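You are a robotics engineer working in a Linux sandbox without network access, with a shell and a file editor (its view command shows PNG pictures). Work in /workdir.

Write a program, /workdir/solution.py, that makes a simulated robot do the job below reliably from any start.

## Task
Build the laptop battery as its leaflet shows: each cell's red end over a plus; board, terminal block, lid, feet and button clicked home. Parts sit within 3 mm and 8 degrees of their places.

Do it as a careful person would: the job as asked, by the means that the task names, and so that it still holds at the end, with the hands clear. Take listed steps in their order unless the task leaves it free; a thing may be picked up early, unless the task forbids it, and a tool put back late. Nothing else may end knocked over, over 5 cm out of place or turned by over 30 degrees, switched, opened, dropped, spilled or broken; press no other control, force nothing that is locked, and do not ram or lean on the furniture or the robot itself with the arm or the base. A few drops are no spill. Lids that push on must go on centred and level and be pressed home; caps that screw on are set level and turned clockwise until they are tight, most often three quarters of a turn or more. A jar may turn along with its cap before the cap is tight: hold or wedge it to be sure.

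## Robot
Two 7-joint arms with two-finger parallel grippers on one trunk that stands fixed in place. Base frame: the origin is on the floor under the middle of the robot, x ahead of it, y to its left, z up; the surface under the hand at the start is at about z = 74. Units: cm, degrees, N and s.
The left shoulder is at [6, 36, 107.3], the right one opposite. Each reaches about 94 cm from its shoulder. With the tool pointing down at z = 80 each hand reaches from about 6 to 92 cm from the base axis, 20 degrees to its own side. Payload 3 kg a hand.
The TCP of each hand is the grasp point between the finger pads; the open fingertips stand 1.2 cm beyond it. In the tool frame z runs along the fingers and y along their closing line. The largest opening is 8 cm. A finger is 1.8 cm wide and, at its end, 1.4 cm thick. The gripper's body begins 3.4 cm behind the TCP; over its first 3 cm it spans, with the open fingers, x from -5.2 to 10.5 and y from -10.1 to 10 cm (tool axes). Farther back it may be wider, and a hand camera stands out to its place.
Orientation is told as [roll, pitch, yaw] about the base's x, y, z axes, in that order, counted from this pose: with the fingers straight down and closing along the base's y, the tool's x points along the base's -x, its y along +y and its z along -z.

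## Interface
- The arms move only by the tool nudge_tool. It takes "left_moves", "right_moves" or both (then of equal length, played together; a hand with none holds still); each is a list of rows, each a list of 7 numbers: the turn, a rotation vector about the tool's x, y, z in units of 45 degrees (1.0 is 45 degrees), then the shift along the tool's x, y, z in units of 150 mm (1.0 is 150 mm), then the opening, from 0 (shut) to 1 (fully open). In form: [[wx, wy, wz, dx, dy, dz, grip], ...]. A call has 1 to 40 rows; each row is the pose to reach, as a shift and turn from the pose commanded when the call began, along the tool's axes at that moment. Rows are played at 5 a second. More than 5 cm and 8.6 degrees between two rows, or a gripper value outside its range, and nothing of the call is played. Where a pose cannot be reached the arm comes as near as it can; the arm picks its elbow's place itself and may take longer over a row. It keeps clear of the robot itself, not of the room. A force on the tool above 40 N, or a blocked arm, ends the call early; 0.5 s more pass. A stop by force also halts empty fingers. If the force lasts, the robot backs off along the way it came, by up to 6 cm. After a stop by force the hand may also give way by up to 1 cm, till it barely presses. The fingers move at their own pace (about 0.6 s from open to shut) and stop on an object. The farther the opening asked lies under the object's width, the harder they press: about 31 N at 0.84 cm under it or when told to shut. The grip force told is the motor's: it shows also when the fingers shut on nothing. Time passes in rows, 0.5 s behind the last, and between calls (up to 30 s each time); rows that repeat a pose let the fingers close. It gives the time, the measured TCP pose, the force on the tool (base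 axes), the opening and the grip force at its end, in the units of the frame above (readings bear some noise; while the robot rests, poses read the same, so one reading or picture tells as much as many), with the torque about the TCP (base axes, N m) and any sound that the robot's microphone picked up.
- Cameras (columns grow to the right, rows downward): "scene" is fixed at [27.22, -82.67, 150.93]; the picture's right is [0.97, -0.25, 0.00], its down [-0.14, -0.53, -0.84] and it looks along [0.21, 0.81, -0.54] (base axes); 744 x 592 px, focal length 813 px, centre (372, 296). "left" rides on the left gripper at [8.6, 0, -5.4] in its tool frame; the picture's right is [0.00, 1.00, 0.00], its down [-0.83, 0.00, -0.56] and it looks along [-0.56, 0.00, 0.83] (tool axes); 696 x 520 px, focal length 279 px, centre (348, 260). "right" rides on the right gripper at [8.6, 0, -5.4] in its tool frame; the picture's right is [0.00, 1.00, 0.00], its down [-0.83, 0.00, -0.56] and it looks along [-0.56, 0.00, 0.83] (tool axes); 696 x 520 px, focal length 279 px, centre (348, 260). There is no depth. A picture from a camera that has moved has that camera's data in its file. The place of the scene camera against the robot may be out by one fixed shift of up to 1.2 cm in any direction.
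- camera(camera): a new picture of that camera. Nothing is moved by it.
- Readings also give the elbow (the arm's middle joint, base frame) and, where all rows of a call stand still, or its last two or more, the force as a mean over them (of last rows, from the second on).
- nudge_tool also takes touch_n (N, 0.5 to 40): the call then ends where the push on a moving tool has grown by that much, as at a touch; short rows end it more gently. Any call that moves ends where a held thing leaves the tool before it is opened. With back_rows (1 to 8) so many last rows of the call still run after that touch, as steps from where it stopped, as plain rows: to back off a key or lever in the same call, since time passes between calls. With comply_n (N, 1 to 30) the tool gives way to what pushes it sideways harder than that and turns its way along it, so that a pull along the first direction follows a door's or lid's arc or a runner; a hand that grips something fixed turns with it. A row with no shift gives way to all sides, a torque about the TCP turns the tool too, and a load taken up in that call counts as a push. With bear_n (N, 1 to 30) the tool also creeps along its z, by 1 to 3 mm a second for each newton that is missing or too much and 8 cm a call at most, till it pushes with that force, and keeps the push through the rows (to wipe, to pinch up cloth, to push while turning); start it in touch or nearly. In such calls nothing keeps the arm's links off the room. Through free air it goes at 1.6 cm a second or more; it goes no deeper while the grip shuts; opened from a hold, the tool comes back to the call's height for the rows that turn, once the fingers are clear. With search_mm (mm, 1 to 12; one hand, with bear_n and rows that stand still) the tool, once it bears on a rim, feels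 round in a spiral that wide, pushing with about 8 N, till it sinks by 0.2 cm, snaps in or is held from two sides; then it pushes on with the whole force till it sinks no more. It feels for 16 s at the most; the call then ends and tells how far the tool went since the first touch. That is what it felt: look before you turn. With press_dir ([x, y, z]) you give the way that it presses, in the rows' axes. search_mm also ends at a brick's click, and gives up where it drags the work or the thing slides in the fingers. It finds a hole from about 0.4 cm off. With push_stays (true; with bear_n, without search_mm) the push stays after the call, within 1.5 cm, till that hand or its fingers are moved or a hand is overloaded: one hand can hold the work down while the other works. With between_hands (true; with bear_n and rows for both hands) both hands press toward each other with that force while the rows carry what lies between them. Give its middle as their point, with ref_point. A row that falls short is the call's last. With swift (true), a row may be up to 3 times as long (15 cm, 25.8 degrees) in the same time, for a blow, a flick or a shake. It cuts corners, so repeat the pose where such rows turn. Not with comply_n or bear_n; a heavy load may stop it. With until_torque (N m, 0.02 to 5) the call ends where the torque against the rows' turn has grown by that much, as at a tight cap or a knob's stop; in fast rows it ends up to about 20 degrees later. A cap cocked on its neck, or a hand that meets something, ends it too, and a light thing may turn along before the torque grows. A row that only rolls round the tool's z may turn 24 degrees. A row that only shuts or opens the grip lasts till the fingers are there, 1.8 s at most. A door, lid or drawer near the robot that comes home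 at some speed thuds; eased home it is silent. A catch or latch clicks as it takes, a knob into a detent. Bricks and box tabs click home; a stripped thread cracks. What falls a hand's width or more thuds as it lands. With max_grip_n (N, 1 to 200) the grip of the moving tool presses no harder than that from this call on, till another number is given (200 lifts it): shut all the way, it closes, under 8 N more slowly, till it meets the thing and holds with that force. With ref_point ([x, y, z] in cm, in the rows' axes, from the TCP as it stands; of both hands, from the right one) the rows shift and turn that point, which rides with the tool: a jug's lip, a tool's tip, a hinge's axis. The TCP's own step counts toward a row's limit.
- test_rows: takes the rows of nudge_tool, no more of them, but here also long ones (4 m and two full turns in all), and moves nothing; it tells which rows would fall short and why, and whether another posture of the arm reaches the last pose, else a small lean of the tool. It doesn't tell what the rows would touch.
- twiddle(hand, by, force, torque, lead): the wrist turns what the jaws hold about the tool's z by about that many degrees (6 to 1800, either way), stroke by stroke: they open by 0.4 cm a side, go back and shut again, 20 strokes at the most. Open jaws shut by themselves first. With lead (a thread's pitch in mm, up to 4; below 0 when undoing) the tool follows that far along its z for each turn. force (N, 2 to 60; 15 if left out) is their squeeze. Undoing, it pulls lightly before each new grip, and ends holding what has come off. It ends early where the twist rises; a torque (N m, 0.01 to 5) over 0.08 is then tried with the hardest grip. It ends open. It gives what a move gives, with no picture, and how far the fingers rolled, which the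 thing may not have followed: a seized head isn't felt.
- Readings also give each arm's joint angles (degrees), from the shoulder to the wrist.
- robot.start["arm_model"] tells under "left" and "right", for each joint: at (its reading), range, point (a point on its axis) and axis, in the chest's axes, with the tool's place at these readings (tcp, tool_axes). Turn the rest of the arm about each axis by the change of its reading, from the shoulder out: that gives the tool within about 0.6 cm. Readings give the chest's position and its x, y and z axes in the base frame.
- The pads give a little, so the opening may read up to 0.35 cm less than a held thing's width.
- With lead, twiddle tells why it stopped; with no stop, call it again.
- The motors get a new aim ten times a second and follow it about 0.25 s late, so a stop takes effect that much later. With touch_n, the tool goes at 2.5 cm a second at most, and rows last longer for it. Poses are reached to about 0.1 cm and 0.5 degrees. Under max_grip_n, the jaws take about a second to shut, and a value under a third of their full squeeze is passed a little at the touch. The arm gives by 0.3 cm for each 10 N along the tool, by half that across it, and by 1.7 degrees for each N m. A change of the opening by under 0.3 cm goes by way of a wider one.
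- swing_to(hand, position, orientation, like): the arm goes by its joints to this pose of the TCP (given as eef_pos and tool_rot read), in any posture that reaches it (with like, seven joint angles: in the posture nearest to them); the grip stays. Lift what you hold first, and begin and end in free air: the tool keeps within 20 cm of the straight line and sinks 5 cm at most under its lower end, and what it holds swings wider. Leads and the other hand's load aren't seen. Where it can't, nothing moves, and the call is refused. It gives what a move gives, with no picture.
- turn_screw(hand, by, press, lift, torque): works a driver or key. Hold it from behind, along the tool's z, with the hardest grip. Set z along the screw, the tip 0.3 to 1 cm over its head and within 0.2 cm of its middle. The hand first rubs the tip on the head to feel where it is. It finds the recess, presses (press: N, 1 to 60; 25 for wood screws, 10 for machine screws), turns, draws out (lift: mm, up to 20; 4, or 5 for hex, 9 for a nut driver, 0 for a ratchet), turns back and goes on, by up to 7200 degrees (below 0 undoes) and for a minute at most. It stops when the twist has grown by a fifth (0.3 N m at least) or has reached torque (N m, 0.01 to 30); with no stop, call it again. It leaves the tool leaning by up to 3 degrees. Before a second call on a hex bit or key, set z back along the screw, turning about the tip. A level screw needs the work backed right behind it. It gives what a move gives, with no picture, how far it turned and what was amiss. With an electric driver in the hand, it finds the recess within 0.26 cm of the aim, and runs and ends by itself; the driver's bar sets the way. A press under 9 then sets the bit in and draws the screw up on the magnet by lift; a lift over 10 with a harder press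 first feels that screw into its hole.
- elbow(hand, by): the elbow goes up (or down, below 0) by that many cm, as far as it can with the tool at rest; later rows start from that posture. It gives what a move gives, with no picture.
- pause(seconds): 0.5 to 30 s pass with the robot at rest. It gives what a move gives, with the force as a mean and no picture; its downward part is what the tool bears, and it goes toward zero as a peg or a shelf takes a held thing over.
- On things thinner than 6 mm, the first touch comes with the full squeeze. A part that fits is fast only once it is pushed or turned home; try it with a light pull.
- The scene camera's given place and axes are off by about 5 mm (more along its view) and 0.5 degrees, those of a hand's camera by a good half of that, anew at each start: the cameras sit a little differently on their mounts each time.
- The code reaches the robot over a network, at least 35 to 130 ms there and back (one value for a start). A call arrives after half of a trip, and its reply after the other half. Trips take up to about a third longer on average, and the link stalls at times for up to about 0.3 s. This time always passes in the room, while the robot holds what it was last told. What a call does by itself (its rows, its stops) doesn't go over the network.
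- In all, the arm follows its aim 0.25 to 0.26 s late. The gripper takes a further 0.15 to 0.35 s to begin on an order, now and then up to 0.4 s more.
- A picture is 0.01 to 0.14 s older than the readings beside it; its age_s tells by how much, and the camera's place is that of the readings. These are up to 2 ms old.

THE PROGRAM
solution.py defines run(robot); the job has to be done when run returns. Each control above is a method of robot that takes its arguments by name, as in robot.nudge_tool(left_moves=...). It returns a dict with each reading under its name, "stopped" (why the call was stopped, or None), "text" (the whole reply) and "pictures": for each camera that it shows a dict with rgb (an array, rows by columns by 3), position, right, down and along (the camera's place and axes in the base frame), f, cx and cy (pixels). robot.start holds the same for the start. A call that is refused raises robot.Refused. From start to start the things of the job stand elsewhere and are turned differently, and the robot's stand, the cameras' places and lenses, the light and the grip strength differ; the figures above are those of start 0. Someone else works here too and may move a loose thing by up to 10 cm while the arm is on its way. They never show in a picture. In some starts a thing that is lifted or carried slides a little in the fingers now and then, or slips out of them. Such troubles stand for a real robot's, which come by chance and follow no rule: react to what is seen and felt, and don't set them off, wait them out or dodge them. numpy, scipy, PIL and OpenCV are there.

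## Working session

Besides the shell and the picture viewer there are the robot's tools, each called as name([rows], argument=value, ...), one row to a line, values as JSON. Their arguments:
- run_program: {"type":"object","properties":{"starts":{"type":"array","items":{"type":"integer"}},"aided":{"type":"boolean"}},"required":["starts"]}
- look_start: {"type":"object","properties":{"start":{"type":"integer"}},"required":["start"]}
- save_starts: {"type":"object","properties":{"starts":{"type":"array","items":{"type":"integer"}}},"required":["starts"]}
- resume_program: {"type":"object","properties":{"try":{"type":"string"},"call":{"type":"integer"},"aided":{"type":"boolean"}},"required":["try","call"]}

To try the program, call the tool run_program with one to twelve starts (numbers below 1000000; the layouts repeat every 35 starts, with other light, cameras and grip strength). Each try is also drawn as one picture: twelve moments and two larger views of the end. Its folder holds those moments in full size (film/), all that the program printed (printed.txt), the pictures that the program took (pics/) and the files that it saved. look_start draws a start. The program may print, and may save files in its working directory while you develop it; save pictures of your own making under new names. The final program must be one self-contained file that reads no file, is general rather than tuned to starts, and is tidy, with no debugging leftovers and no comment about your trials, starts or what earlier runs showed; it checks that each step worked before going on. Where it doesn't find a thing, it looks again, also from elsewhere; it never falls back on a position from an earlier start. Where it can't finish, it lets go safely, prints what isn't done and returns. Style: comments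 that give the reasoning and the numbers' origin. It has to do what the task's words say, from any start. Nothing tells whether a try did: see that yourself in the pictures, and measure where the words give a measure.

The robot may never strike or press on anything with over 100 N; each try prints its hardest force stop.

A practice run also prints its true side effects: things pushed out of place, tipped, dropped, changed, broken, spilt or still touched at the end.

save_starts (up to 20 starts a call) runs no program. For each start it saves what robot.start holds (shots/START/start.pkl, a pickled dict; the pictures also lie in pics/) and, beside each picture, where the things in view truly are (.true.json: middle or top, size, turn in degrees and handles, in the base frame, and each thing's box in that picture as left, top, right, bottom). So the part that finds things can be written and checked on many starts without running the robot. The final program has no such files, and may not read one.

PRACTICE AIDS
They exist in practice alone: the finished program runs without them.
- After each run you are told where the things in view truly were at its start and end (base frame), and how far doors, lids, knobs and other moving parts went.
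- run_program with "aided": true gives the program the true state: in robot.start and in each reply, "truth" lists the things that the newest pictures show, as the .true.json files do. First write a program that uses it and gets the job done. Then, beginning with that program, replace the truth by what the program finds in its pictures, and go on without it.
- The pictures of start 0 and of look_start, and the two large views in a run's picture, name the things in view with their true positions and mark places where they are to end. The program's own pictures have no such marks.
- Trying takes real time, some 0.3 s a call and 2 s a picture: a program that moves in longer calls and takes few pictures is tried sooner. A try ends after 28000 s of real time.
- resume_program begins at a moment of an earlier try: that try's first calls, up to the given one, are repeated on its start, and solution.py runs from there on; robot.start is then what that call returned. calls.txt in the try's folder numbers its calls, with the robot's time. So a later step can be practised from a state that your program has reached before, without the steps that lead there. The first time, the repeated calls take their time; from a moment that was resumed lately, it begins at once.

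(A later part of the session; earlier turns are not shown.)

```bash
cd /workdir && cat dev/src/30_arm.py dev/src/40_views.py dev/src/50_tray.py
```

```text
# ---------------------------------------------------------------------------
# The arm. The kit lies before the left shoulder, so the left hand does the
# whole job and only one camera has to be calibrated.
# ---------------------------------------------------------------------------

FINGERS_DOWN = np.diag([-1.0, 1.0, -1.0, 1.0])  # the tool's axes at roll = pitch = yaw = 0
FULL_OPENING = 8.0
TIP = 1.24             # the fingertips touch the table with the TCP this high above it
FINGER_HALF = 0.9      # half a finger's width
PAD = np.array(list(itertools.product(np.linspace(-0.9, 0.9, 13), [0], np.linspace(-1, TIP, 15))))
CAMERA_AT = np.array([8.6, 0.0, -5.4])  # in the tool's frame, as the task gives it
WRIST_BACK = 20.7      # the wrist centre lies this far behind the TCP (from arm_model) ...
WRIST_ASIDE = 8.8      # ... and this far from the tool's axis
UPPER_ARM, FOREARM = 32.7, 39.3
ROW_TURN = 7.5         # a row may turn by 8.6 degrees
ROWS_PER_CALL = 22     # keeps a call's whole turn under 180 degrees


def tool_pose(position, yaw=0.0, pitch=0.0):
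    """Fingers down, turned by yaw, then tipped about the closing line (above 0: camera up)."""
    return shift(*position) @ turn(z=yaw) @ turn(y=pitch) @ FINGERS_DOWN


def finger_boxes(tool, opening):
    """Both fingertips, then the wider finger roots."""
    half = opening / 2
    tips = [box(tool, (-FINGER_HALF, FINGER_HALF), (s * half, s * (half + 1.45)), (-1.3, TIP))
            for s in (-1, 1)]
    roots = [box(tool, (-1.05, 1.05), (s * (half + 0.6), s * (half + 2.7)), (-3.4, -1.1))
             for s in (-1, 1)]
    return tips + roots


def body_boxes(tool):
    """Gripper body, its side box, the camera and the last link, as the other hand saw them."""
    return [box(tool, (-2.3, 2.3), (-10.4, 10.4), (-13.0, -3.4)),
            box(tool, (-5.3, 0.0), (-1.8, 1.8), (-8.6, -4.6)),
            box(tool, (0.0, 11.2), (-1.5, 1.5), (-10.0, -5.1)),
            box(tool, (-4.6, 4.6), (-4.6, 4.6), (-30.0, -11.0))]


class Arm:
    """One arm, moved to poses given in the base frame."""

    def __init__(self, robot, side):
        self.robot, self.side = robot, side
        self.reply = robot.start
        self.aim = self.pose
        self.opening = min(self.width, FULL_OPENING)
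        self.catches = 0           # how many were heard to snap in, less those that popped out again
        model = robot.start["arm_model"][side]
        self.hinges = np.add(robot.start["chest position"], model["point"])
        self.axes, self.ranges = unit(np.array(model["axis"], float)), np.array(model["range"])
        self.first_joints, self.first_pose = self.joints, self.pose
        self.shoulder = self.hinges[0]

    def reading(self, name):
        return np.array(self.reply[f"{self.side}_{name}"], float)

    @property
    def pose(self):
        roll, pitch, yaw = self.reading("tool_rot")
        return (shift(*self.reading("eef_pos")) @ turn(z=yaw) @ turn(y=pitch) @ turn(x=roll)
                @ FINGERS_DOWN)

    @property
    def joints(self):
        return self.reading("joint angles")

    @property
    def width(self):
        return float(self.reading("width"))

    @property
    def downward(self):
        """Straight down, in the axes that rows are given in."""
        return (-self.aim[2, :3]).tolist()

    def bearing(self, position):
        x, y = (position - self.shoulder)[:2]
        return np.degrees(np.arctan2(y, x))

    def coordinates(self, tool):
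        """Place, lean and yaw, the yaw counted so that no turn crosses the last joint's stop."""
        lean = swing(-UP, tool[:3, 2])
        yaw = yaw_of(turn(*-lean) @ tool @ FINGERS_DOWN)
        middle = self.bearing(place_of(tool)) - 45  # that joint runs from -209 to 119
        return np.r_[place_of(tool), lean, middle + wrap(yaw - middle)]

    def wrist(self, tool):
        """Frame at the wrist centre: z along the tool, x towards the shoulder."""
        along = tool[:3, 2]
        behind = place_of(tool) - WRIST_BACK * along
        level = unit((self.shoulder - behind) * [1, 1, 0])
        inward = unit(level - along * (level @ along))
        frame = shift(*(behind + WRIST_ASIDE * inward))
        frame[:3, :3] = np.c_[inward, np.cross(along, inward), along]
        return frame

    def bend(self, wrist):
        """The angle from the forearm to the tool, with the elbow up; below 0 if out of reach."""
        home = self.shoulder - place_of(wrist)
        span = norm(home)
        if not 24.0 < span < UPPER_ARM + FOREARM - 1.3:
            return -1.0
        rise = np.arcsin(home[2] / span) + np.arccos(
            (span ** 2 + FOREARM ** 2 - UPPER_ARM ** 2) / (2 * span * FOREARM))
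        to_elbow = unit(home * [1, 1, 0]) * np.cos(rise) + UP * np.sin(rise)
        return np.degrees(np.arctan2(to_elbow @ wrist[:3, 0], -to_elbow @ wrist[:3, 2]))

    def twist(self, tool):
        """How far the last joint is from the middle of its range."""
        return self.coordinates(tool)[6] - self.bearing(place_of(tool)) + 45

    def reaches(self, tool):
        """A quick check that elbow, wrist and last joint stay some degrees inside their ranges."""
        return self.bend(self.wrist(tool)) > 0 and abs(self.twist(tool)) < 148

    def strained(self, tool):
        return self.bend(self.wrist(tool)) < 30 or abs(self.twist(tool)) > 100

    def wrist_box(self, tool):
        """A nearly straight wrist may swing out to either side of the tool."""
        wrist = self.wrist(tool)
        half = 6 + WRIST_ASIDE * (1 - ramp(self.bend(wrist), 15, 40))
        return box(wrist, (-9, 6), (-half, half), (-9, 6))

    def chain(self, joints):
        """The tool's pose and each joint's place and axis, at these joint angles."""
        pose, hinges, axes = np.eye(4), [], []
        for hinge, axis, change in zip(self.hinges, self.axes, joints - self.first_joints):
            hinges.append(carry(pose, hinge))
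            axes.append(pose[:3, :3] @ axis)
            pose = pose @ shift(*hinge) @ turn(*axis * change) @ shift(*-hinge)
        return pose @ self.first_pose, np.array(hinges), np.array(axes)

    def towards(self, joints, tool, free=1.0):
        """The joints after a short move to this pose: the robot turns them as little as it can."""
        pose, hinges, axes = self.chain(joints)
        miss = difference(pose, tool).reshape(2, 3) @ pose[:3, :3].T
        slope = np.c_[np.radians(np.cross(axes, place_of(pose) - hinges)), axes].T * free
        return joints + slope.T @ np.linalg.solve(slope @ slope.T + 1e-4 * np.eye(6), miss.ravel())

    def posture(self, tool, swivel):
        """Joint angles for a pose with the fingers down; a swivel below 0 swings the elbow inward."""
        joints = np.array([-self.bearing(place_of(tool)), 20, 0, 130, 0, 30, self.twist(tool) - 45])
        for share in np.clip(np.linspace(-0.5, 1.3, 19), 0, 1):
            joints[2] = share * swivel
            joints = self.towards(joints, tool, free=np.arange(7) != 2)
        return joints

    def take_posture(self, joints):
        """Swing towards these joint angles, 1 cm higher. The robot takes the nearest of a few
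        postures, and at another place it has other ones to choose from."""
        self.reply = self.robot.swing_to(hand=self.side, position=(self.reading("eef_pos") + UP).tolist(),
                                         orientation=self.reading("tool_rot").tolist(), like=joints.tolist())
        self.aim = self.pose

    def line(self, start, goal, step):
        """Evenly spaced poses from start (left out) to goal."""
        a, b = self.coordinates(start), self.coordinates(goal)
        count = int(max(norm(b[:3] - a[:3]) / step, norm(b[3:] - a[3:]) / ROW_TURN)) + 1
        return [shift(*c[:3]) @ turn(*c[3:6]) @ turn(z=c[6]) @ FINGERS_DOWN
                for c in np.linspace(a, b, count + 1)[1:]]

    def path(self, way):
        """Poses close enough together to check a way by."""
        return (tool for a, b in zip(way, way[1:]) for tool in self.line(a, b, 2.5))

    def rows(self, poses):
        changes = [difference(self.aim, pose) for pose in poses]
        rows = [np.r_[c[3:] / 45, c[:3] / 15, self.opening / FULL_OPENING] for c in changes]
        return {f"{self.side}_moves": np.array(rows).tolist()}

    def play(self, poses, trust=0.4, **options):
        """Play one call and return why it stopped early, if it did.

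        Rows count from the commanded pose, which is not reported. Our estimate of it is
        drawn towards each reading by `trust`, which also works off what friction leaves.
        """
        self.reply = self.robot.nudge_tool(**self.rows(poses), **options)
        heard = str(self.reply.get("heard"))
        self.catches += heard.count("snap") - heard.count("pop")
        miss = difference(poses[-1], self.pose)
        on_course = norm(miss[:3]) < 0.2 and norm(miss[3:]) < 0.8 and not self.reply["stopped"]
        self.aim = nudged(poses[-1], miss * (trust if on_course else 1.0))
        return self.reply["stopped"]

    def move(self, goal, step=4.0, rest=0, **options):
        """Go straight to goal and rest there for some rows; return why it stopped, if it did."""
        poses = self.line(self.aim, goal, step)
        while len(poses) > ROWS_PER_CALL:
            stopped = self.play(poses[:ROWS_PER_CALL - 4], **options)
            if stopped or norm(difference(poses[ROWS_PER_CALL - 5], self.pose)[:3]) > 2.0:
                return stopped or "fell short"
            poses = self.line(self.aim, goal, step)
        return self.play(poses + [goal] * rest, **options)

    def settle(self, goal, within=0.04):
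        """Repeat a pose until the reading agrees with it; one move leaves about 0.1 cm."""
        for _ in range(5):
            miss = difference(goal, self.pose)
            if norm(miss[:2]) < within and abs(miss[2]) < 2 * within and norm(miss[3:]) < 8 * within:
                return
            if self.move(goal, rest=1, trust=0.6):
                raise Setback("the hand met something")

    def set_opening(self, opening, **options):
        self.opening = float(np.clip(opening, 0.0, FULL_OPENING))
        return self.play([self.aim] * 3, trust=0.0, **options)


# ---------------------------------------------------------------------------
# Pictures
# ---------------------------------------------------------------------------

OPPONENT = np.array([[0.25, 1, 0], [0.5, -1, -1], [0.25, 0, 1]], np.float32)


def sample(image, pixels):
    """Bilinear values of the image at an array of (column, row) places; 0 outside it."""
    flat = pixels.reshape(-1, 2).astype(np.float32)
    width = 1024  # cv2.remap takes maps of fewer than 32767 rows and columns
    padded = np.pad(flat, ((0, width - len(flat) % width), (0, 0))).reshape(-1, width, 2)
    values = cv2.remap(image, padded, None, cv2.INTER_LINEAR)
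    depth = image.shape[2:]
    return values.reshape(-1, *depth)[:len(flat)].reshape(*pixels.shape[:-1], *depth)


def blur(image, sigma):
    return cv2.GaussianBlur(image, (0, 0), sigma)


def slopes(image):
    """Change per pixel along the columns and along the rows."""
    return (cv2.Sobel(image, cv2.CV_32F, 1, 0, scale=1 / 8),
            cv2.Sobel(image, cv2.CV_32F, 0, 1, scale=1 / 8))


def ramp(value, low, high):
    return np.clip((value - low) / (high - low), 0.0, 1.0)


def peaks(score, radius, least, count):
    """(row, column) of the highest local maxima."""
    score = score.astype(np.float32)
    around = cv2.dilate(score, np.ones((2 * radius + 1,) * 2, np.uint8))
    found = np.argwhere((score >= around) & (score > least))
    return [tuple(at) for at in found[np.argsort(-score[tuple(found.T)])][:count]]


def plane_grid(frame, x, y, pitch):
    """Points of the frame's xy plane: x grows along the columns, y along the rows."""
    xs, ys = np.meshgrid(np.arange(x[0], x[1] + 1e-6, pitch), np.arange(y[0], y[1] + 1e-6, pitch))
    return carry(frame, np.dstack([xs, ys, np.zeros_like(xs)]))


def camera_pose(picture):
    pose = shift(*picture["position"])
    axes = np.c_[picture["right"], picture["down"], picture["along"]]
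    pose[:3, :3] = Rotation.from_matrix(axes).as_matrix()
    return pose


def tones_of(rgb):
    """Log brightness, log(red / green), log(blue / green): a shadow changes only the first."""
    return np.log(rgb + 8) @ OPPONENT


def behind(eye, points, solids):
    """Which of the points one of these boxes hides from the eye."""
    middles, halves = (np.array(column) for column in zip(*solids))
    into = inv(middles)[:, :3]
    start = into @ np.append(eye, 1)
    rays = into[..., :3] @ (points - eye).T + 1e-9
    near, far = (-halves - start)[..., None] / rays, (halves - start)[..., None] / rays
    enters, leaves = np.minimum(near, far).max(1), np.maximum(near, far).min(1)
    return ((enters < leaves) & (enters < 1) & (leaves > 0)).any(0)


@dataclass
class Camera:
    mount: np.ndarray      # its pose in the tool's frame
    table_tone: float = 0.0


class View:
    """A picture of the hand camera, with the tool's pose and opening when it was taken."""

    def __init__(self, picture, tool, opening, camera):
        self.fine_rgb = blur(np.array(picture["rgb"], np.uint16) * 256, 0.6)
        self.focal = picture["f"]
        self.centre = np.array([picture["cx"], picture["cy"]]) - 0.5
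        self.tool, self.camera = tool, camera
        self.fingers = finger_boxes(tool, opening)

    @property
    def eye(self):
        return place_of(self.tool @ self.camera.mount)

    def project(self, points):
        local = carry(inv(self.tool @ self.camera.mount), points)
        return local[..., :2] / np.maximum(local[..., 2:], 0.01) * self.focal + self.centre

    @cached_property
    def framed(self):
        mask = np.zeros(self.fine_rgb.shape[:2], np.uint8)
        mask[6:-44, 6:-6] = 1  # the gripper's body can fill the last rows
        return mask

    @cached_property
    def unhidden(self):
        """1 where the hand's own fingers are not in the way."""
        mask = self.framed.copy()
        for solid in self.fingers:
            outline = cv2.convexHull(self.project(corners(solid)).round().astype(np.int32))
            cv2.fillConvexPoly(mask, outline, 0)
        return cv2.erode(mask, np.ones((7, 7), np.uint8))

    def shows(self, points):
        return sample(self.unhidden, self.project(points)) > 0

    def worth(self, points):
        """How much it tells about these points of a level plane: most where it looks straight down."""
        rays = np.float32(self.eye - points)
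        distance = np.sqrt(np.einsum("...i,...i", rays, rays))
        return self.shows(points) * (rays[..., 2] / distance) ** 10 / distance

    def sees(self, points, screens=()):
        """Like shows, but exact also between the fingers, and with other boxes in the way."""
        return (sample(self.framed, self.project(points)) > 0) & ~behind(
            self.eye, points, [*self.fingers, *screens])

    def rgb_at(self, points):
        return sample(self.fine_rgb, self.project(points)) / np.float32(256)

    def tones_at(self, points):
        return tones_of(self.rgb_at(points)) - self.camera.table_tone


# ---------------------------------------------------------------------------
# Finding the tray by its six red pluses, which also calibrate the camera
# ---------------------------------------------------------------------------

TABLE_ABOUT = 74.0     # given with the task; the calibration refines it


def spot_tray(view):
    """The tray's rough frame, if six red marks in this picture form its pattern."""
    pitch = 0.15
    x, y, _ = view.eye
    grid = plane_grid(shift(x, y, TABLE_ABOUT + PLUSES[0, 2]), (-25, 40), (-40, 40), pitch)
    redness = view.tones_at(grid)[..., 1]
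    seen = cv2.erode(view.shows(grid).astype(np.uint8), np.ones((9, 9), np.uint8))
    marks = (blur(redness, 0.25 / pitch) - blur(redness, 0.8 / pitch)) * seen
    best, best_score = None, 0.04
    for at in peaks(marks, 6, best_score, 80):
        # The kit faces the robot, with the tray's terminal end to the right.
        for yaw in np.arange(-150.0, -30.0, 1.0):
            frame = shift(*grid[at]) @ turn(z=yaw) @ shift(*-PLUSES[2])
            score = sample(marks, (carry(frame, PLUSES) - grid[0, 0])[:, :2] / pitch).min()
            if score > best_score:
                best, best_score = frame, score
    return best


def plus_pixel(view, tray, plus):
    """The pixel at the middle of this plus, or None where it is not in plain view."""
    ray = carry(inv(tray), view.eye) - plus
    if abs(ray[1]) > 0.36 * ray[2]:  # from farther aside, the tray's wall hides an arm of it
        return None
    middle, pitch = plus, 0.04
    for _ in range(3):
        grid = plane_grid(shift(*middle), (-1, 1), (-1, 1), pitch)
        if not view.shows(carry(tray, grid)).all():
            return None
        rgb = view.rgb_at(carry(tray, grid))
        redness = (rgb[..., 0] - rgb[..., 1]) / (rgb[..., 0] + rgb[..., 1] + 10)
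        ground, top = np.percentile(redness, (40, 95))
        if top - ground < 0.1:
            return None
        weight = ramp((redness - ground) / (top - ground), 0.3, 0.7)
        middle = (grid * weight[..., None]).sum((0, 1)) / weight.sum()
    whole = 0.55 < weight.sum() * pitch ** 2 < 1.0  # a plus covers 0.75 square cm
    return view.project(carry(tray, middle)) if whole else None


def plus_sightings(views, tray):
    found = [(view, plus, plus_pixel(view, tray, plus)) for view in views for plus in PLUSES]
    return [sighting for sighting in found if sighting[2] is not None]


def calibrate(views, tray):
    """Set the camera's true mount from views at several yaws and pitches; return the tray's frame."""
    camera = views[0].camera
    given = camera.mount

    def unpack(values):
        return nudged(tray, np.r_[values[:3], 0, 0, values[3]]), nudged(given, values[4:])

    def misses(values):
        frame, camera.mount = unpack(values)
        errors = [view.project(carry(frame, plus)) - pixel for view, plus, pixel in sightings]
        return np.r_[np.ravel(errors), 0.3 * values[4:]]  # the mount is near the given one

    values = np.zeros(10)
    for _ in range(3):
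        sightings = plus_sightings(views, unpack(values)[0])
        if len(sightings) < 2 * len(views):
            raise Setback("too few pluses are in view")
        values = least_squares(misses, values, loss="soft_l1", f_scale=0.3, diff_step=None).x
        errors = misses(values)
    if np.median(abs(errors)) > 0.6:
        raise Setback("the views of the pluses disagree")
    return unpack(values)[0]


def table_tone(views, tray):
    """The commonest tone around the tray, by mean shift from its yellower half."""
    points = plane_grid(tray, (-30, 30), (-20, 15), 0.5).reshape(-1, 3)
    tones = np.concatenate([tones_of(view.rgb_at(points))[view.shows(points)] for view in views])
    tone = np.median(tones[tones[:, 2] < np.median(tones[:, 2])], axis=0)
    for _ in range(5):
        tone = tones[norm((tones - tone)[:, 1:], axis=1) < 0.04].mean(0)
    return tone
```

```bash
cd /workdir && cat dev/src/60_fitting.py dev/src/65_search.py
```

```text
# ---------------------------------------------------------------------------
# Fitting a thing's edges to one or more views
# ---------------------------------------------------------------------------

FAINT = 0.02           # change per pixel that half counts as an edge: five times the grain
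TAP = 0.5              # pixels between the samples across an edge
DOTS_PER_CLUE = 5.0    # neighbouring dots err alike, so this many count as one measurement


@dataclass(eq=False)
class Part:
    kind: Kind
    pose: np.ndarray
    support: float = 0.0   # share of its edges that the views show
    tint: float = 0.0      # how well its colour agrees

    @property
    def place(self):
        return place_of(self.pose)

    @property
    def solid(self):
        return self.pose, self.kind.half

    @property
    def kernel(self):
        """A box that no other thing can share."""
        return self.pose, np.maximum(0.5 * self.kind.half - 0.1, 0)

    @property
    def score(self):
        return self.support * ramp(self.tint, 0.05, 0.45)


def outline_in(view, kind, pose, screens):
    """The dots that this view sees: place, direction along and across the edge, weight, whether
    on the silhouette (there `across` points outward). All in the thing's own frame."""
    points, along, faces, line = kind.dots
    rays = unit(carry(inv(pose), view.eye) - points)
    facing = np.einsum("nfi,ni->nf", faces, rays) > 0
    rim = facing[:, 0] != facing[:, 1]
    shown = rim | (line & facing.all(1))
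    shown[shown] = view.sees(carry(pose, points[shown]), screens)
    across = np.cross(along, rays)
    across *= np.where((across * faces.sum(1)).sum(1) < 0, -1, 1)[:, None]
    return points[shown], along[shown], unit(across[shown]), norm(across[shown], axis=1), rim[shown]


def edge_evidence(view, kind, pose, screens, taps):
    """For each dot: how edge-like the picture is at these pixel offsets across it, how those
    offsets change with the pose, its middle tap's offset, its weight, and if it runs lengthwise."""
    points, along, across, weight, rim = outline_in(view, kind, pose, screens)
    moved = view.project(carry(pose, points + 0.01 * across)) - view.project(carry(pose, points))
    pixel = 0.01 / norm(moved, axis=1, keepdims=True)
    # Staggering the taps lets their rounding average out over the dots.
    stagger = (np.arange(len(points)) * 0.618 % 1 - 0.5) * TAP
    line = points[:, None] + (stagger[:, None] + taps)[..., None] * (across * pixel)[:, None]
    one, other = (view.rgb_at(carry(pose, line + side * (along * pixel)[:, None])) for side in (-1, 1))
    rgb = (one + other) / 2
    level = rgb.mean(-1) + 8
    step = norm(np.gradient(rgb, TAP, axis=1) @ OPPONENT, axis=-1)
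    askew = norm((one - other) / 2 @ OPPONENT, axis=-1)
    evidence = np.maximum(step ** 2 - 3 * askew ** 2, 0) / (step ** 2 + (FAINT * level) ** 2)
    evidence *= (step > np.roll(step, 1, 1)) & (step >= np.roll(step, -1, 1))
    # On the silhouette, the thing's tint has to lie on the inner side.
    like = kind.likeness(tones_of(rgb) - view.camera.table_tone)
    inner, outer = np.roll(like, 3, 1), np.roll(like, -4, 1)
    evidence[rim] *= (0.3 + 0.7 * ramp(inner - 0.5 * outer, 0.0, 0.4))[rim]
    evidence[:, :4] = evidence[:, -4:] = 0
    slope = np.c_[across, np.radians(np.cross(points, across))] / pixel
    return evidence, slope, stagger, weight, abs(along[:, np.argmax(kind.size)]) > 0.7


def balanced(shown, weight, lengthwise):
    """The share of the edges shown; a thing slid along itself must not score by its long ones."""
    overall = shown @ weight / weight.sum()
    return np.sqrt(np.prod([(shown[group] @ weight[group] + 2 * overall) / (weight[group].sum() + 2)
                            for group in (lengthwise, ~lengthwise)]))


def fit(kind, guess, views, slack, screens=(), reaches=(12, 8, 5)):
    """The part near this pose whose edges agree best with the views.

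    `slack` is how far off the guess may be: a matrix that turns six standard normal numbers into
    a change of pose. Many such changes slide towards the nearest edges, and the best one wins;
    each round looks for edges within its reach, in pixels.
    """
    random = np.random.default_rng(0)
    best, support = np.zeros(6), 0.0
    for reach in reaches:
        pose = nudged(guess, slack @ best)
        taps = np.arange(-reach, reach + TAP / 2, TAP)
        found = [edge_evidence(view, kind, pose, screens, taps) for view in views]
        evidence, slope, stagger, weight, lengthwise = (np.concatenate(column) for column in zip(*found))
        if weight.sum() < 12:
            return Part(kind, pose)
        slope = slope @ slack
        tries = best + random.normal(size=(2 + (reach - 5) * 12, 6)) * (reach - 5) / (reaches[0] - 4)
        tries[0] = best

        def at(table):
            index = np.rint(((tries - best) @ slope.T - stagger + reach) / TAP).astype(int)
            return table[np.arange(len(table)), np.clip(index, 0, len(taps) - 1)]

        for width in (reach / 6, 0.8):
            near = np.exp(-0.5 * ((taps[:, None] - taps) / width) ** 2)
            mass = evidence @ near + 1e-6
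            pull = (evidence * taps) @ near / mass + (stagger + slope @ best)[:, None]
            for _ in range(5):
                trust = at(mass / (mass + 0.2)) * weight / (DOTS_PER_CLUE * (width / 2) ** 2)
                normal = (trust[:, None] * slope.T) @ slope + np.eye(6)
                tries = np.linalg.solve(normal, ((trust * at(pull)) @ slope)[..., None])[..., 0]
        shown = np.minimum(at(mass), 1)
        winner = np.argmax(shown @ weight / DOTS_PER_CLUE - (tries ** 2).sum(1) / 2)
        best, support = tries[winner], balanced(shown[winner], weight, lengthwise)
    pose = nudged(guess, slack @ best)
    return Part(kind, pose, support, np.mean(kind.likeness(tones_on(views, pose, kind.core, screens))))


def tones_on(views, pose, points, screens=()):
    """The tones in which the views see these points of a thing (the table's, if none does)."""
    points = carry(pose, points)
    tones = np.concatenate([view.tones_at(points)[view.sees(points, screens)] for view in views])
    return tones if len(tones) else np.zeros((1, 3))


def lying_slack(kind, pose, aside, up, lean, yaw):
    """Slack for a thing at rest, given along and about the level and upright axes."""
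    slack = np.kron(np.eye(2), pose[:3, :3].T) * [aside, aside, up, lean, lean, yaw]
    if kind.axis is not None:
        slack[3 + kind.axis] = 0
    return slack


def held_slack(part, slide, pivot):
    """Slack for a part, posed in the tool's frame, that slides along the pads and pivots where they touch it."""
    nearest = carry(part.pose, np.clip(carry(inv(part.pose), PAD), -part.kind.half, part.kind.half))
    apart = norm((nearest - PAD)[:, ::2], axis=1)
    touch = shift(*PAD[apart < apart.min() + 0.08].mean(0))
    changes = np.diag([slide, 0.02, slide, 0.3, pivot, 0.3])
    return np.column_stack([difference(part.pose, nudged(touch, change) @ inv(touch) @ part.pose)
                            for change in changes])


# ---------------------------------------------------------------------------
# Searching the table
# ---------------------------------------------------------------------------

class Chart:
    """A level plane as several views show it together; each point mostly from right above."""

    def __init__(self, views, frame, x, y, pitch):
        self.origin, self.pitch = frame @ shift(x[0], y[0]), pitch
        grid = plane_grid(frame, x, y, pitch)
        self.xs = x[0] + pitch * np.arange(grid.shape[1])
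        self.ys = y[0] + pitch * np.arange(grid.shape[0])
        total = np.zeros((*grid.shape[:2], 6), np.float32)
        rough = np.array([view.worth(grid[::10, ::10]) for view in views])
        for view, matters in zip(views, rough > 0.15 * rough.max(0)):
            if not matters.any():
                continue
            patch = tuple(slice(max(10 * at.min() - 10, 0), 10 * at.max() + 11) for at in matters.nonzero())
            tones = view.tones_at(grid[patch]).astype(np.float32)
            dx, dy = slopes(tones - 0.7 * blur(tones, 3))  # which takes out soft shadows
            xx, yy, xy = (np.einsum("ijk,ijk->ij", a, b) for a, b in ((dx, dx), (dy, dy), (dx, dy)))
            power = xx + yy + 0.5 * blur(xx + yy, 3) + (FAINT / 2) ** 2
            # Twice an edge's angle, so that dark to light counts the same as light to dark.
            layers = np.dstack([tones, (xx - yy) / power, 2 * xy / power, np.ones_like(power)])
            total[patch] += layers * view.worth(grid[patch])[..., None]
        weight = total[..., 5:] + 1e-12
        self.tones, self.seen = total[..., :3] / weight, weight[..., 0] > 1e-5
        self.grain = blur(total[..., 3:5] / weight, 0.8)

    def places(self, pixels):
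        return carry(self.origin, np.c_[np.asarray(pixels) * self.pitch, np.zeros(len(pixels))])


def top_outline(kind, posture):
    """The outline seen from above, as four sides: its height, points and outward normals."""
    x, y, z = abs(posture[:3, :3]) @ kind.half
    if kind.axis is not None and abs(posture[2, kind.axis]) > 0.5:
        return 2 * z, circle(x).reshape(4, 8, 2), circle(1.0).reshape(4, 8, 2)
    share = np.linspace(0.1, 0.9, 8)[:, None]
    sides = sides_of(rectangle((-x, x), (-y, y)), 0)
    points = np.array([a + (b - a) * share for a, b, _ in sides])
    normals = np.array([[out] * len(share) for _, _, out in sides])
    return 2 * z if kind.axis is None else z, points[..., :2], normals[..., :2]


def outline_matches(chart, kind, posture, allowed, count):
    """(score, place, yaw) where the chart shows this outline with the kind's tint in it."""
    _, outline, normals = top_outline(kind, posture)
    like = (kind.likeness(chart.tones) * chart.seen).astype(np.float32)
    # A plate may stand on the white cell rest, so it has to stand out by brightness instead.
    standing_out = 3 * chart.tones[..., 0] if kind is PLATE else like
    busy = blur(norm(chart.grain, axis=-1), 6) > (0.12 if max(kind.size) < 10 else 0.0)
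    spots = np.argwhere((busy & (blur(like, 1.5) > 0.12))[::2, ::2])[:, ::-1] * 2
    spots = spots[allowed(chart.places(spots))]
    best, best_yaw = np.zeros((2, *like.shape), np.float32)

    def around(image, points, yaw):
        offsets = np.rint(points @ turn(z=yaw)[:2, :2].T / chart.pitch).astype(int)
        strides = (1, like.shape[1])
        index = (spots @ strides)[:, None, None] + offsets @ strides
        return image.reshape(like.size, *image.shape[2:]).take(index, axis=0, mode="clip")

    # One step of the yaw moves the outline's ends by 2.5 pixels.
    for yaw in np.arange(0.0, 180.0, min(15.0, np.degrees(2.5 * chart.pitch / max(kind.half)))):
        doubled = 2 * (np.arctan2(normals[..., 1], normals[..., 0]) + np.radians(yaw))
        wanted = np.float32(np.dstack([np.cos(doubled), np.sin(doubled)]))
        sides = np.einsum("nsij,sij->ns", around(chart.grain, outline, yaw), wanted) / 8
        inner, outer = 0.7 * outline[:, 1::5], (outline + 3.5 * chart.pitch * normals)[:, 1::5]
        contrast = around(standing_out, inner, yaw) - around(standing_out, outer, yaw)
        sides += 0.4 * np.clip(contrast, -0.7, 0.7).mean(2)
        tinted = ramp(around(like, inner, yaw).mean((1, 2)), 0.05, 0.5)
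        score = (sides.mean(1) + sides.min(1)) / 2 * tinted
        better = score > best[spots[:, 1], spots[:, 0]]
        at = spots[better, 1], spots[better, 0]
        best[at], best_yaw[at] = score[better], yaw
    return [(best[at], chart.places([at[::-1]])[0], best_yaw[at]) for at in peaks(best, 4, 0.08, count)]


def nearest_views(views, place, count=5):
    showing = [view for view in views if view.shows(place[None])[0]]
    return sorted(showing, key=lambda view: norm((view.eye - place) * [1, 1, 0.5]))[:count]


def right_way_round(kind, pose, views, screens=()):
    """Of the poses with this same outline, the one whose marks lie where the views see them."""
    def tone(twin, points):
        return np.mean(tones_on(views, pose @ twin, np.array(points), screens), axis=0)

    if kind is CELL:
        return pose @ max(HALF_TURNS, key=lambda twin: tone(twin, [(2.5, 0, 0.8), (2.9, 0, 0.8)])[1])
    if kind is BOARD:  # its gold fingers are at the lower edge
        fingers = [(0, y, -0.65) for y in np.linspace(-1.8, 1.8, 30)]
        return pose @ max(FLIPS, key=lambda flip: tone(flip, fingers) @ (1, 1, -1) + (pose @ flip)[2, 2])
    if kind is LID:  # the white label reaches farther towards the window
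        label_end = [(x, y, LID_TOP) for x in (4.0, 4.7, 5.4) for y in (-1.5, 0, 1.5)]
        return pose @ max(HALF_TURNS, key=lambda twin: tone(twin, label_end)[0])
    return pose


def mark_evidence(kind, pose, views, screens):
    """Above 0 if the face that should bear the mark looks marked, below 0 if it looks plain."""
    face = pose @ shift(z=kind.marked_face * kind.half[2])
    points = plane_grid(face, *np.outer(kind.half[:2], (-0.5, 0.5)), 0.04).reshape(-1, 3)

    def facing(view):
        return kind.marked_face * unit(view.eye - place_of(face)) @ pose[:3, 2] * view.sees(points, screens).all()

    view = max(views, key=facing)
    dbg('MARK', kind.name, pose[:3, 2], facing(view), view.tones_at(points).std(0).astype(float) * 100)
    return np.log(norm(view.tones_at(points).std(0)) / kind.mark) if facing(view) > 0.25 else 0.0


class Sweep:
    """Some views of one area of the table, which is given by its spans in the frame."""

    def __init__(self, views, frame, x, y):
        self.views, self.frame, self.spans = views, frame, (x, y)
        self.charts = {}

    def covers(self, place):
        return all(low < at < high for at, (low, high) in zip(carry(inv(self.frame), place), self.spans))

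    def chart(self, height, pitch):
        key = round(height * 2) / 2, pitch
        if key not in self.charts:
            self.charts[key] = Chart(self.views, self.frame @ shift(z=key[0]), *self.spans, pitch)
        return self.charts[key]

    def guesses(self, kind, posture, floor, allowed, count):
        """(score, rough pose) where such a thing may rest on a floor this high above the table."""
        pitch = 0.25 if max(kind.size) > 10 else 0.1
        chart = self.chart(floor + top_outline(kind, posture)[0], pitch)
        height = self.frame[2, 3] + floor + kind.extent(posture)
        return [(score, shift(*place[:2], height) @ turn(z=yaw_of(self.frame) + yaw) @ posture)
                for score, place, yaw in outline_matches(chart, kind, posture, allowed, count)]
```

```bash
cd /workdir && cat dev/src/70_bench.py dev/src/85_hand.py
```

```text
# ---------------------------------------------------------------------------
# The bench: what stands where
# ---------------------------------------------------------------------------

SURE = 0.42            # true things score this and more, look-alikes less
LIKELY = 0.3           # enough for a thing seen just where it is expected
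SUSPECT = 0.2          # enough to go and look from close by


def first_line(places, strength, start):
    """Middle of the first long straight line beyond start, counted from the jig outward."""
    beyond = (places / start > 1) & (strength > 0.25)
    if not beyond.any():
        raise Setback("an edge of the table is not in view")
    close = beyond & (abs(places) < abs(places[beyond]).min() + 2.5)
    return np.average(places[close], weights=strength[close])


def table_edges(chart):
    """The table's left (at the wall), right and near edge; the jig is screwed on square to them."""
    across = np.percentile(chart.grain[abs(chart.ys) < 20, :, 0], 30, axis=0)
    along = np.percentile(-chart.grain[:, abs(chart.xs) < 24, 0], 30, axis=1)
    return (first_line(chart.xs, across, -17), first_line(chart.xs, across, 17),
            first_line(chart.ys, along, -6))


def find_leaflet(chart, frame, views):
    """The leaflet, by its foot line: white behind it, and table before it and beside its ends."""
    whiteness = blur(np.clip(chart.tones[..., 2], 0, 0.08), 1.5)
    inside = np.c_[np.linspace(-1, 1, 15) * (LEAFLET.half[0] - 1), np.full(15, 0.7)]
    outside = np.r_[inside[1:-1] * [1, -1], inside[[0, -1]] * [1.1, 1]]
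    feet = plane_grid(inv(chart.origin) @ frame, (-25, 25), (8, 30), 0.4)[..., :2].reshape(-1, 1, 2)

    def contrast(yaw):
        white, table = (sample(whiteness, (feet + points @ turn(z=yaw)[:2, :2].T) / chart.pitch)
                        for points in (inside, outside))
        return (white - table).mean(1)

    yaw = max(range(-25, 26), key=lambda yaw: contrast(yaw).max())
    foot = chart.origin @ shift(*feet[contrast(yaw).argmax(), 0], 0.5) @ turn(z=yaw)
    guess = foot @ LEAFLET.postures[0] @ shift(y=LEAFLET.half[1])
    leaflet = fit(LEAFLET, guess, views, lying_slack(LEAFLET, guess, 0.6, 0.1, 0.7, 1.0))
    if leaflet.support < SURE:
        raise Setback("the leaflet is not in view")
    return leaflet


def within(places, solids, margin=0.0):
    """Which places lie, seen from above, inside one of these level boxes."""
    inside = np.zeros(len(places), bool)
    for middle, half in solids:
        level = np.c_[places[:, :2], np.full(len(places), middle[2, 3])]
        inside |= (abs(carry(inv(middle), level)) < half + margin).all(1)
    return inside


class Bench:
    def __init__(self, views, tray):
        self.frame = tray
        self.hosts = {TRAY: tray}  # the tray has some play in its jig; the lid joins it later
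        chart = Chart(views, tray, (-55, 45), (-35, 34), 0.25)
        self.left, self.right, self.near = table_edges(chart)
        leaflet = find_leaflet(chart, tray, views).pose
        x, y, z = LEAFLET.half
        foot = shift(*carry(leaflet, (0, -y, 0))) @ turn(z=yaw_of(leaflet))
        self.under_leaflet = box(foot, (-x, x), (0, 30), (-1, 1))
        self.tall = [box(tray, (self.left - 20, self.left), (-90, 90), (-50, 120)),
                     box(leaflet, (-x, x), (-y, y), (-12, z))]
        self.table = box(tray, (self.left, 90), (self.near, 90), (-4, 0))
        self.jig = box(tray, (-15.6, 15.6), (-4.6, 4.6), (0, 0.8))
        self.shell = [box(tray, x, y, (0, top)) for x, y, top in TRAY_BUILD]
        next_kit = box(tray, (self.right + 6, 90), (self.near, 90), (0, 3))
        self.fixtures = [self.jig, next_kit, *self.shell]
        self.trivets = []          # low things that parts may stand on
        self.slots = []            # poses in which the stand holds a board
        self.slot_walls = []
        self.loose, self.built = [], {}
        self.covered = False       # whether the lid may hide what is in the tray

    def seat_pose(self, seat):
        return self.hosts[seat.host] @ shift(*seat.place)

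    def empty_seats(self, kind):
        return [seat for seat in SEATS if seat.kind is kind and seat.host in self.hosts and seat not in self.built]

    def uncovered(self, seat):
        return not self.covered or LID in (seat.host, seat.kind)

    def seat_under(self, part):
        """(seat, the part's pose in it) if the part already stands in an empty seat of its own."""
        for seat, twin in itertools.product(self.empty_seats(part.kind), part.kind.twins):
            pose = self.seat_pose(seat) @ twin
            miss = difference(pose, part.pose)
            askew = norm(miss[3:])
            if part.kind.axis is not None:
                askew = angle_between(pose[:3, part.kind.axis], part.pose[:3, part.kind.axis])
            if norm(miss[:2]) < 0.3 and abs(miss[2]) < seat.entry and askew < 10:
                return seat, pose
        return None

    def things(self, but=()):
        """Boxes of all that stands on the table."""
        parts = [*self.loose, *self.built.values()]
        return self.fixtures + self.slot_walls + [part.solid for part in parts if part not in but]

    def top(self):
        """The height of the tallest of them."""
        return max(middle[2, 3] + abs(middle[2, :3]) @ half for middle, half in self.things())

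    def has_room(self, part, others=()):
        """Whether a part can be there at all: the jig's orange corners look much like the button."""
        taken = [other.solid for other in (*self.loose, *self.built.values(), *others)]
        return bool(self.seat_under(part)) or gaps([part.kernel], [self.table, *self.fixtures, *taken]).min() > -0.05

    def screens(self, but=None):
        """What can hide a part in the tray or in the stand; the tray's depths are too dark to count."""
        depths = box(self.frame, (-13.6, 13.6), (-2.9, 2.9), (0, 1.45))
        return [depths, *self.shell, *self.slot_walls,
                *((part.pose, 0.9 * part.kind.half) for part in self.built.values() if part is not but)]

    def sweep(self, views, around=None, radius=0.0):
        x, y = (self.left, self.right + 8), (self.near - 1, 32)
        if around is not None:
            u, v, _ = carry(inv(self.frame), around)
            x, y = (u - radius, u + radius), (v - radius, v + radius)
        return Sweep(views, self.frame, x, y)

    def on_jig(self, part):
        return within(part.place[None], [self.jig])[0]

    def on_table(self, places):
        u, v, _ = carry(inv(self.frame), places).T
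        return ((self.left + 0.7 < u) & (u < self.right + 6) & (v > self.near)
                & ~within(places, [self.under_leaflet, self.jig]))

    def find_fixtures(self, sweep):
        """The cell rest with its pegs, and the stand with its five slots."""
        for kind, top in ((REST, 0.65), (STAND, 0.5)):
            found = [fit(kind, guess, nearest_views(sweep.views, place_of(guess)),
                         lying_slack(kind, guess, 0.3, 0, 0, 1))
                     for _, guess in sweep.guesses(kind, UPRIGHT, 0.0, self.on_table, 3)]
            best = max(found, key=lambda part: part.score, default=None)
            if best is None or best.score < LIKELY:
                continue
            (x, y, z), base = kind.half, best.pose @ shift(z=-kind.half[2])
            self.trivets.append(box(base, (-x, x), (-y, y), (0, top)))
            if kind is STAND:
                middles = [base @ shift(along) for along in (-8, -4, 0, 4, 8)]
                self.slots = [middle @ shift(z=top + BOARD.half[2]) for middle in middles]
                self.slot_walls = [box(middle, (-0.5, 0.5), (-2.8, 2.8), (0, 1.2)) for middle in middles]
        self.fixtures += self.trivets

    def at_rest(self, kind, guess, views):
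        """The part near this pose: level on the table, unless something props it up."""
        screens = self.screens()
        lean = 2.0 if kind is LID else 6.0
        level = levelled(guess)
        level[2, 3] = self.frame[2, 3] + kind.extent(level)
        flat = fit(kind, level, views, lying_slack(kind, level, 0.3, 0.02, 0.1, lean / 2), screens)
        room = gaps([flat.solid], self.things()).min()
        if room > 0.5:
            return flat
        propped = fit(kind, guess, views, lying_slack(kind, guess, 0.3, 0.3, lean, lean / 2), screens)
        return flat if room > -0.25 and flat.support > propped.support - 0.06 else propped

    def refit(self, kind, guess, views):
        """The same, the right way round; a rough guess may mislead about that, so it is asked twice."""
        part = self.at_rest(kind, right_way_round(kind, guess, views, self.screens()), views)
        pose = right_way_round(kind, part.pose, views, self.screens())
        return part if np.allclose(pose, part.pose) else self.at_rest(kind, pose, views)

    def candidates(self, kind, sweep, count, fallen):
        """The best fit at each likely spot, the likeliest first; `fallen` also tries unusual rests."""
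        floors = [(0.0, self.on_table), (0.5, lambda places: within(places, self.trivets, 2.0))]
        if fallen:
            floors += [(height, lambda places: within(places, [self.jig], 1.0))
                       for height in (0.8, 1.4, 2.0, 2.6, 3.2)]
        berths = [*(self.slots if kind is BOARD else ()), *map(self.seat_pose, self.empty_seats(kind) * fallen)]
        guesses = [(0.35, pose) for pose in berths if sweep.covers(place_of(pose))]
        for posture in kind.postures if fallen or kind is PLATE else kind.postures[:1]:
            for floor, allowed in floors:
                guesses += sweep.guesses(kind, posture, floor, allowed, 4 + 3 * count)
        guesses = [pose for _, pose in sorted(guesses, key=lambda guess: -guess[0])]
        while guesses:
            spot = place_of(guesses[0])
            here = [norm((place_of(guess) - spot)[:2]) < 1.5 for guess in guesses]
            views = nearest_views(sweep.views, spot)
            if views:
                fits = [self.refit(kind, guess, views) for guess in itertools.compress(guesses, here)]
                yield max(fits, key=lambda part: part.score)
            guesses = [guess for guess, tried in zip(guesses, here) if not tried]

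    def missing(self, kind):
        known = [*self.loose, *self.built.values()]
        return sum(seat.kind is kind for seat in SEATS) - sum(part.kind is kind for part in known)

    def suspects(self, kind, sweep, fallen):
        """Fits that may be the parts of this kind that are not accounted for, the best first."""
        count, sure, doubtful = self.missing(kind), [], []
        for part in itertools.islice(self.candidates(kind, sweep, count, fallen), 12 + 4 * count):
            if part.score > SUSPECT and self.has_room(part, sure):
                (sure if part.score > SURE else doubtful).append(part)
            if len(sure) == count:
                break
        return sorted(sure + doubtful, key=lambda part: -part.score)[:count + 2]

    def closer(self, part, views):
        """The part as close views show it; it may have toppled or lean, or the first fit may have erred."""
        def worth(one):
            return self.has_room(one) * (one.score + 0.04 * (one is same))

        kind = part.kind
        sweep = self.sweep(views, part.place, max(kind.half) + 2.5)
        same = self.refit(kind, part.pose, views)
        best = max([same, *itertools.islice(self.candidates(kind, sweep, 0, True), 3)], key=worth)
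        if len(kind.postures) > 1:
            same, lengthwise = best, np.eye(3)[np.argmax(kind.size)]
            best = max([same, *(self.refit(kind, same.pose @ turn(*roll * lengthwise), views)
                                for roll in (-45, -22, 22, 45))], key=worth)
        # The tray is so full of edges that almost anything fits there a little.
        if worth(best) < (SURE if self.on_jig(best) else LIKELY):
            return None
        if kind.marked_face:
            as_is, flipped = (mark_evidence(kind, best.pose @ flip, views, self.screens()) for flip in FLIPS)
            best.pose = best.pose @ FLIPS[int(flipped > as_is + 0.1)]
        return best

    def still_there(self, part, views, lean=0.3, up=0.03):
        """The part as these views show it, or None if it is not where it was or not the same way round."""
        screens = self.screens(but=part)
        seen = fit(part.kind, part.pose, views, lying_slack(part.kind, part.pose, 0.15, up, lean, 2.0), screens)
        same_way = np.allclose(right_way_round(part.kind, seen.pose, views, screens), seen.pose)
        dbg('THERE', part.kind.name, part in self.built.values(), len(views), lean, difference(part.pose, seen.pose), seen.support, seen.tint, same_way)
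        return seen if same_way and seen.score > LIKELY and norm((seen.place - part.place)[:2]) < 0.3 else None

    def forget_moved(self, views):
        """Strike out the parts that these views ought to show and do not."""
        def gone(part):
            above = [view for view in nearest_views(views, part.place, 3)
                     if angle_between(view.eye - part.place, UP) < 35]
            return bool(above) and self.still_there(part, above) is None

        self.loose = [part for part in self.loose if not gone(part)]
        self.built = {seat: part for seat, part in self.built.items() if not (self.uncovered(seat) and gone(part))}


# ---------------------------------------------------------------------------
# Looking around
# ---------------------------------------------------------------------------

# Where the idle right hand waits, and where the left one looks for the tray from: the first
# view covers the table before the left shoulder, the others what lies around that.
RIGHT_HAND_REST = ((42, -40, 108), (18, -70, 108))
FIRST_LOOKS = ((55, 22, 100), (66, 24, 104), (48, 34, 102), (52, 4, 104), (66, 4, 106))
# Camera along and above the tray, yaw and pitch: turning and tipping the hand separates
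# the camera's mounting error from the tray's place.
CALIBRATION_VIEWS = ((-8, 15, -85, 0), (-3, 17, -85, 24), (0, 16, 0, 0), (3, 17, 75, 24), (8, 15, 75, 0))
SEARCH_ORDER = (LID, CELL, BLOCK, BUTTON, BOARD, FOOT, PLATE)  # the plainest to see first


class Scout:
    """Moves the left hand through free air and keeps the picture of the bench up to date."""

    def __init__(self, robot):
        self.robot = robot
        self.arm = Arm(robot, "left")
        self.camera = Camera(inv(self.arm.pose) @ camera_pose(robot.start["pictures"]["left"]))
        self.bench = self.planner = None
        self.held = None           # the part in the hand, with its pose in the tool's frame

    def look(self):
        picture = self.robot.camera(camera="left")["pictures"]["left"]
        return View(picture, self.arm.pose, self.arm.width, self.camera)

    def go(self, goal, step=4.0, rest=0):
        stopped = self.arm.move(goal, step, rest)
        if stopped or norm(difference(goal, self.arm.pose)[:3]) > 1.5:
            raise Setback(f"the hand did not arrive ({stopped or 'out of reach'})")

    def load(self, tool):
        return [(tool @ self.held.pose, self.held.kind.half)] if self.held else []

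    def rise(self, extra=0.0):
        """Straight up to the travelling height. After a push, the first move can fall short of it."""
        hover = self.planner.hover(self.arm.aim, self.load(self.arm.aim), extra)
        for _ in range(3):
            if self.arm.pose[2, 3] > hover[2, 3] - 0.3:
                return
            stopped = self.arm.move(hover, step=1.3, rest=1)
            if stopped:
                raise Setback(f"the hand did not rise ({stopped})")

    def follow(self, goal, landing):
        """Go there from the arm's present posture; return whether there was a way."""
        route = self.planner.route(self.arm.aim, [self.arm.joints], goal, landing, self.held)
        for tool in route.way if route else ():
            self.go(tool, route.step, rest=2 if tool is goal else 0)
        return route is not None

    def travel(self, goal, landing=None):
        """Go there around the wall and the leaflet; return whether there was a way.

        Where the elbow would swing into the wall, the arm first changes its posture at the hub.
        """
        arm, landing = self.arm, goal if landing is None else landing
        self.rise()
        if self.follow(goal, landing):
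            return True
        now, then = (arm.coordinates(tool)[6] for tool in (arm.aim, goal))
        for yaw in (now, (now + then) / 2):
            hub = tool_pose(self.planner.hub, yaw)
            postures = [arm.posture(hub, swivel) for swivel in SWIVELS]
            onward = self.planner.route(hub, postures, goal, landing, self.held)
            for _ in range(4 if onward and self.follow(hub, hub) else 0):
                arm.take_posture(onward.joints)
                if self.follow(goal, landing):
                    return True
        return False

    def look_from(self, eye, yaw, pitch):
        tool = tool_pose((0, 0, 0), yaw, pitch)
        self.go(shift(*eye - carry(tool, CAMERA_AT)) @ tool, rest=2)
        return self.look()

    def look_at(self, place, offset, yaws=None):
        self.arm.opening = FULL_OPENING
        now = self.arm.coordinates(self.arm.aim)[6]
        yaws = yaws or [now + change for change in (0, 30, -30, 60, -60, 90, -90, 135, -135, 180)]
        for tool in itertools.islice(self.planner.viewpoints(place, offset, yaws), 12):
            if self.travel(tool):
                break
        return self.look()

    def views_around(self, place, height, spread, sides):
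        return [self.look_at(place, carry(turn(z=yaw), (spread, 0, height))) for yaw in sides]

    def find_tray(self):
        for position in FIRST_LOOKS:
            self.go(tool_pose(position, 0, 10), rest=2)
            views = [self.look()]
            tray = spot_tray(views[0])
            if tray is None:
                continue
            try:
                views += [self.look_from(carry(tray, (x, 0, z)), yaw_of(tray) + 90 + yaw, pitch)
                          for x, z, yaw, pitch in CALIBRATION_VIEWS]
                return calibrate(views[1:], tray), views
            except Setback as trouble:
                print(f"Looking for the tray again: {trouble}.")
        raise Setback("the tray was not found")

    def explore(self):
        """Find the tray, then from above it the room around, and only then look for the parts."""
        idle = Arm(self.robot, "right")
        for position in RIGHT_HAND_REST:
            idle.move(tool_pose(position))
        tray, views = self.find_tray()
        self.camera.table_tone = table_tone(views, tray)
        for height in (29, 33, 24):
            views += [self.look_from(carry(tray, (x, y, height)), yaw_of(tray) + 90 + yaw, pitch)
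                      for x, y, yaw, pitch in ((-12, 0, 75, 0), (4, -15, 0, 18))]
            try:
                self.bench = Bench(views, tray)
                break
            except Setback as trouble:
                print(f"Looking at the room again: {trouble}.")
        else:
            raise Setback("the room around the tray could not be made out")
        self.planner = Planner(self.arm, self.bench)
        sweep = self.bench.sweep(views + self.survey())
        self.bench.find_fixtures(sweep)
        self.take_stock(sweep, fallen=False)

    def survey(self, height=24):
        """Views of the whole table, close enough together to see each part from nearly above."""
        bench, views = self.bench, []
        rows = (bench.near + 5, -4, 12)
        for column, x in enumerate(np.linspace(bench.right - 6, bench.left + 14, 4)):
            for y in rows[::-1] if column % 2 else rows:
                views.append(self.look_at(carry(bench.frame, (x, y, 0)), height * UP, [yaw_of(bench.frame) + 90]))
        return views

    def examine(self, part):
        """Look at a part from close by on its four sides, and enter it in the stock if it is there."""
        height = 16 + max(part.kind.half) / 2
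        sides = yaw_of(part.pose @ QUARTER_TURNS[face_up(part.pose)]) + np.arange(0, 360, 90)
        seen = self.bench.closer(part, self.views_around(part.place, height, 8, sides))
        dbg('EXAMINED', part.kind.name, part.place, part.score, *((seen.place, seen.pose[:3, 2], seen.score) if seen else ()))
        if seen:
            self.bench.loose.append(seen)

    def take_stock(self, sweep, fallen):
        bench = self.bench
        for kind in filter(bench.missing, SEARCH_ORDER):
            for part in bench.suspects(kind, sweep, fallen):
                if not (bench.missing(kind) and bench.has_room(part)):
                    continue
                if fallen or part.score < SURE:
                    self.examine(part)
                else:
                    bench.loose.append(part)

    def sweeps(self, near):
        """Ever more thorough looks: around this place, then over the whole table from two heights."""
        if near is not None:
            spot = np.append(near[:2], self.bench.frame[2, 3])
            yield self.bench.sweep(self.views_around(spot, 21, 6, (0, 120, 240)), spot, 15)
        for height in (24, 19):
            yield self.bench.sweep(self.survey(height))

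    def search(self, near=None):
        """Look until every part is accounted for, in whatever posture it has come to rest."""
        for sweep in self.sweeps(near):
            self.bench.forget_moved(sweep.views)
            self.take_stock(sweep, fallen=True)
            if not any(map(self.bench.missing, SEARCH_ORDER)):
                return
```

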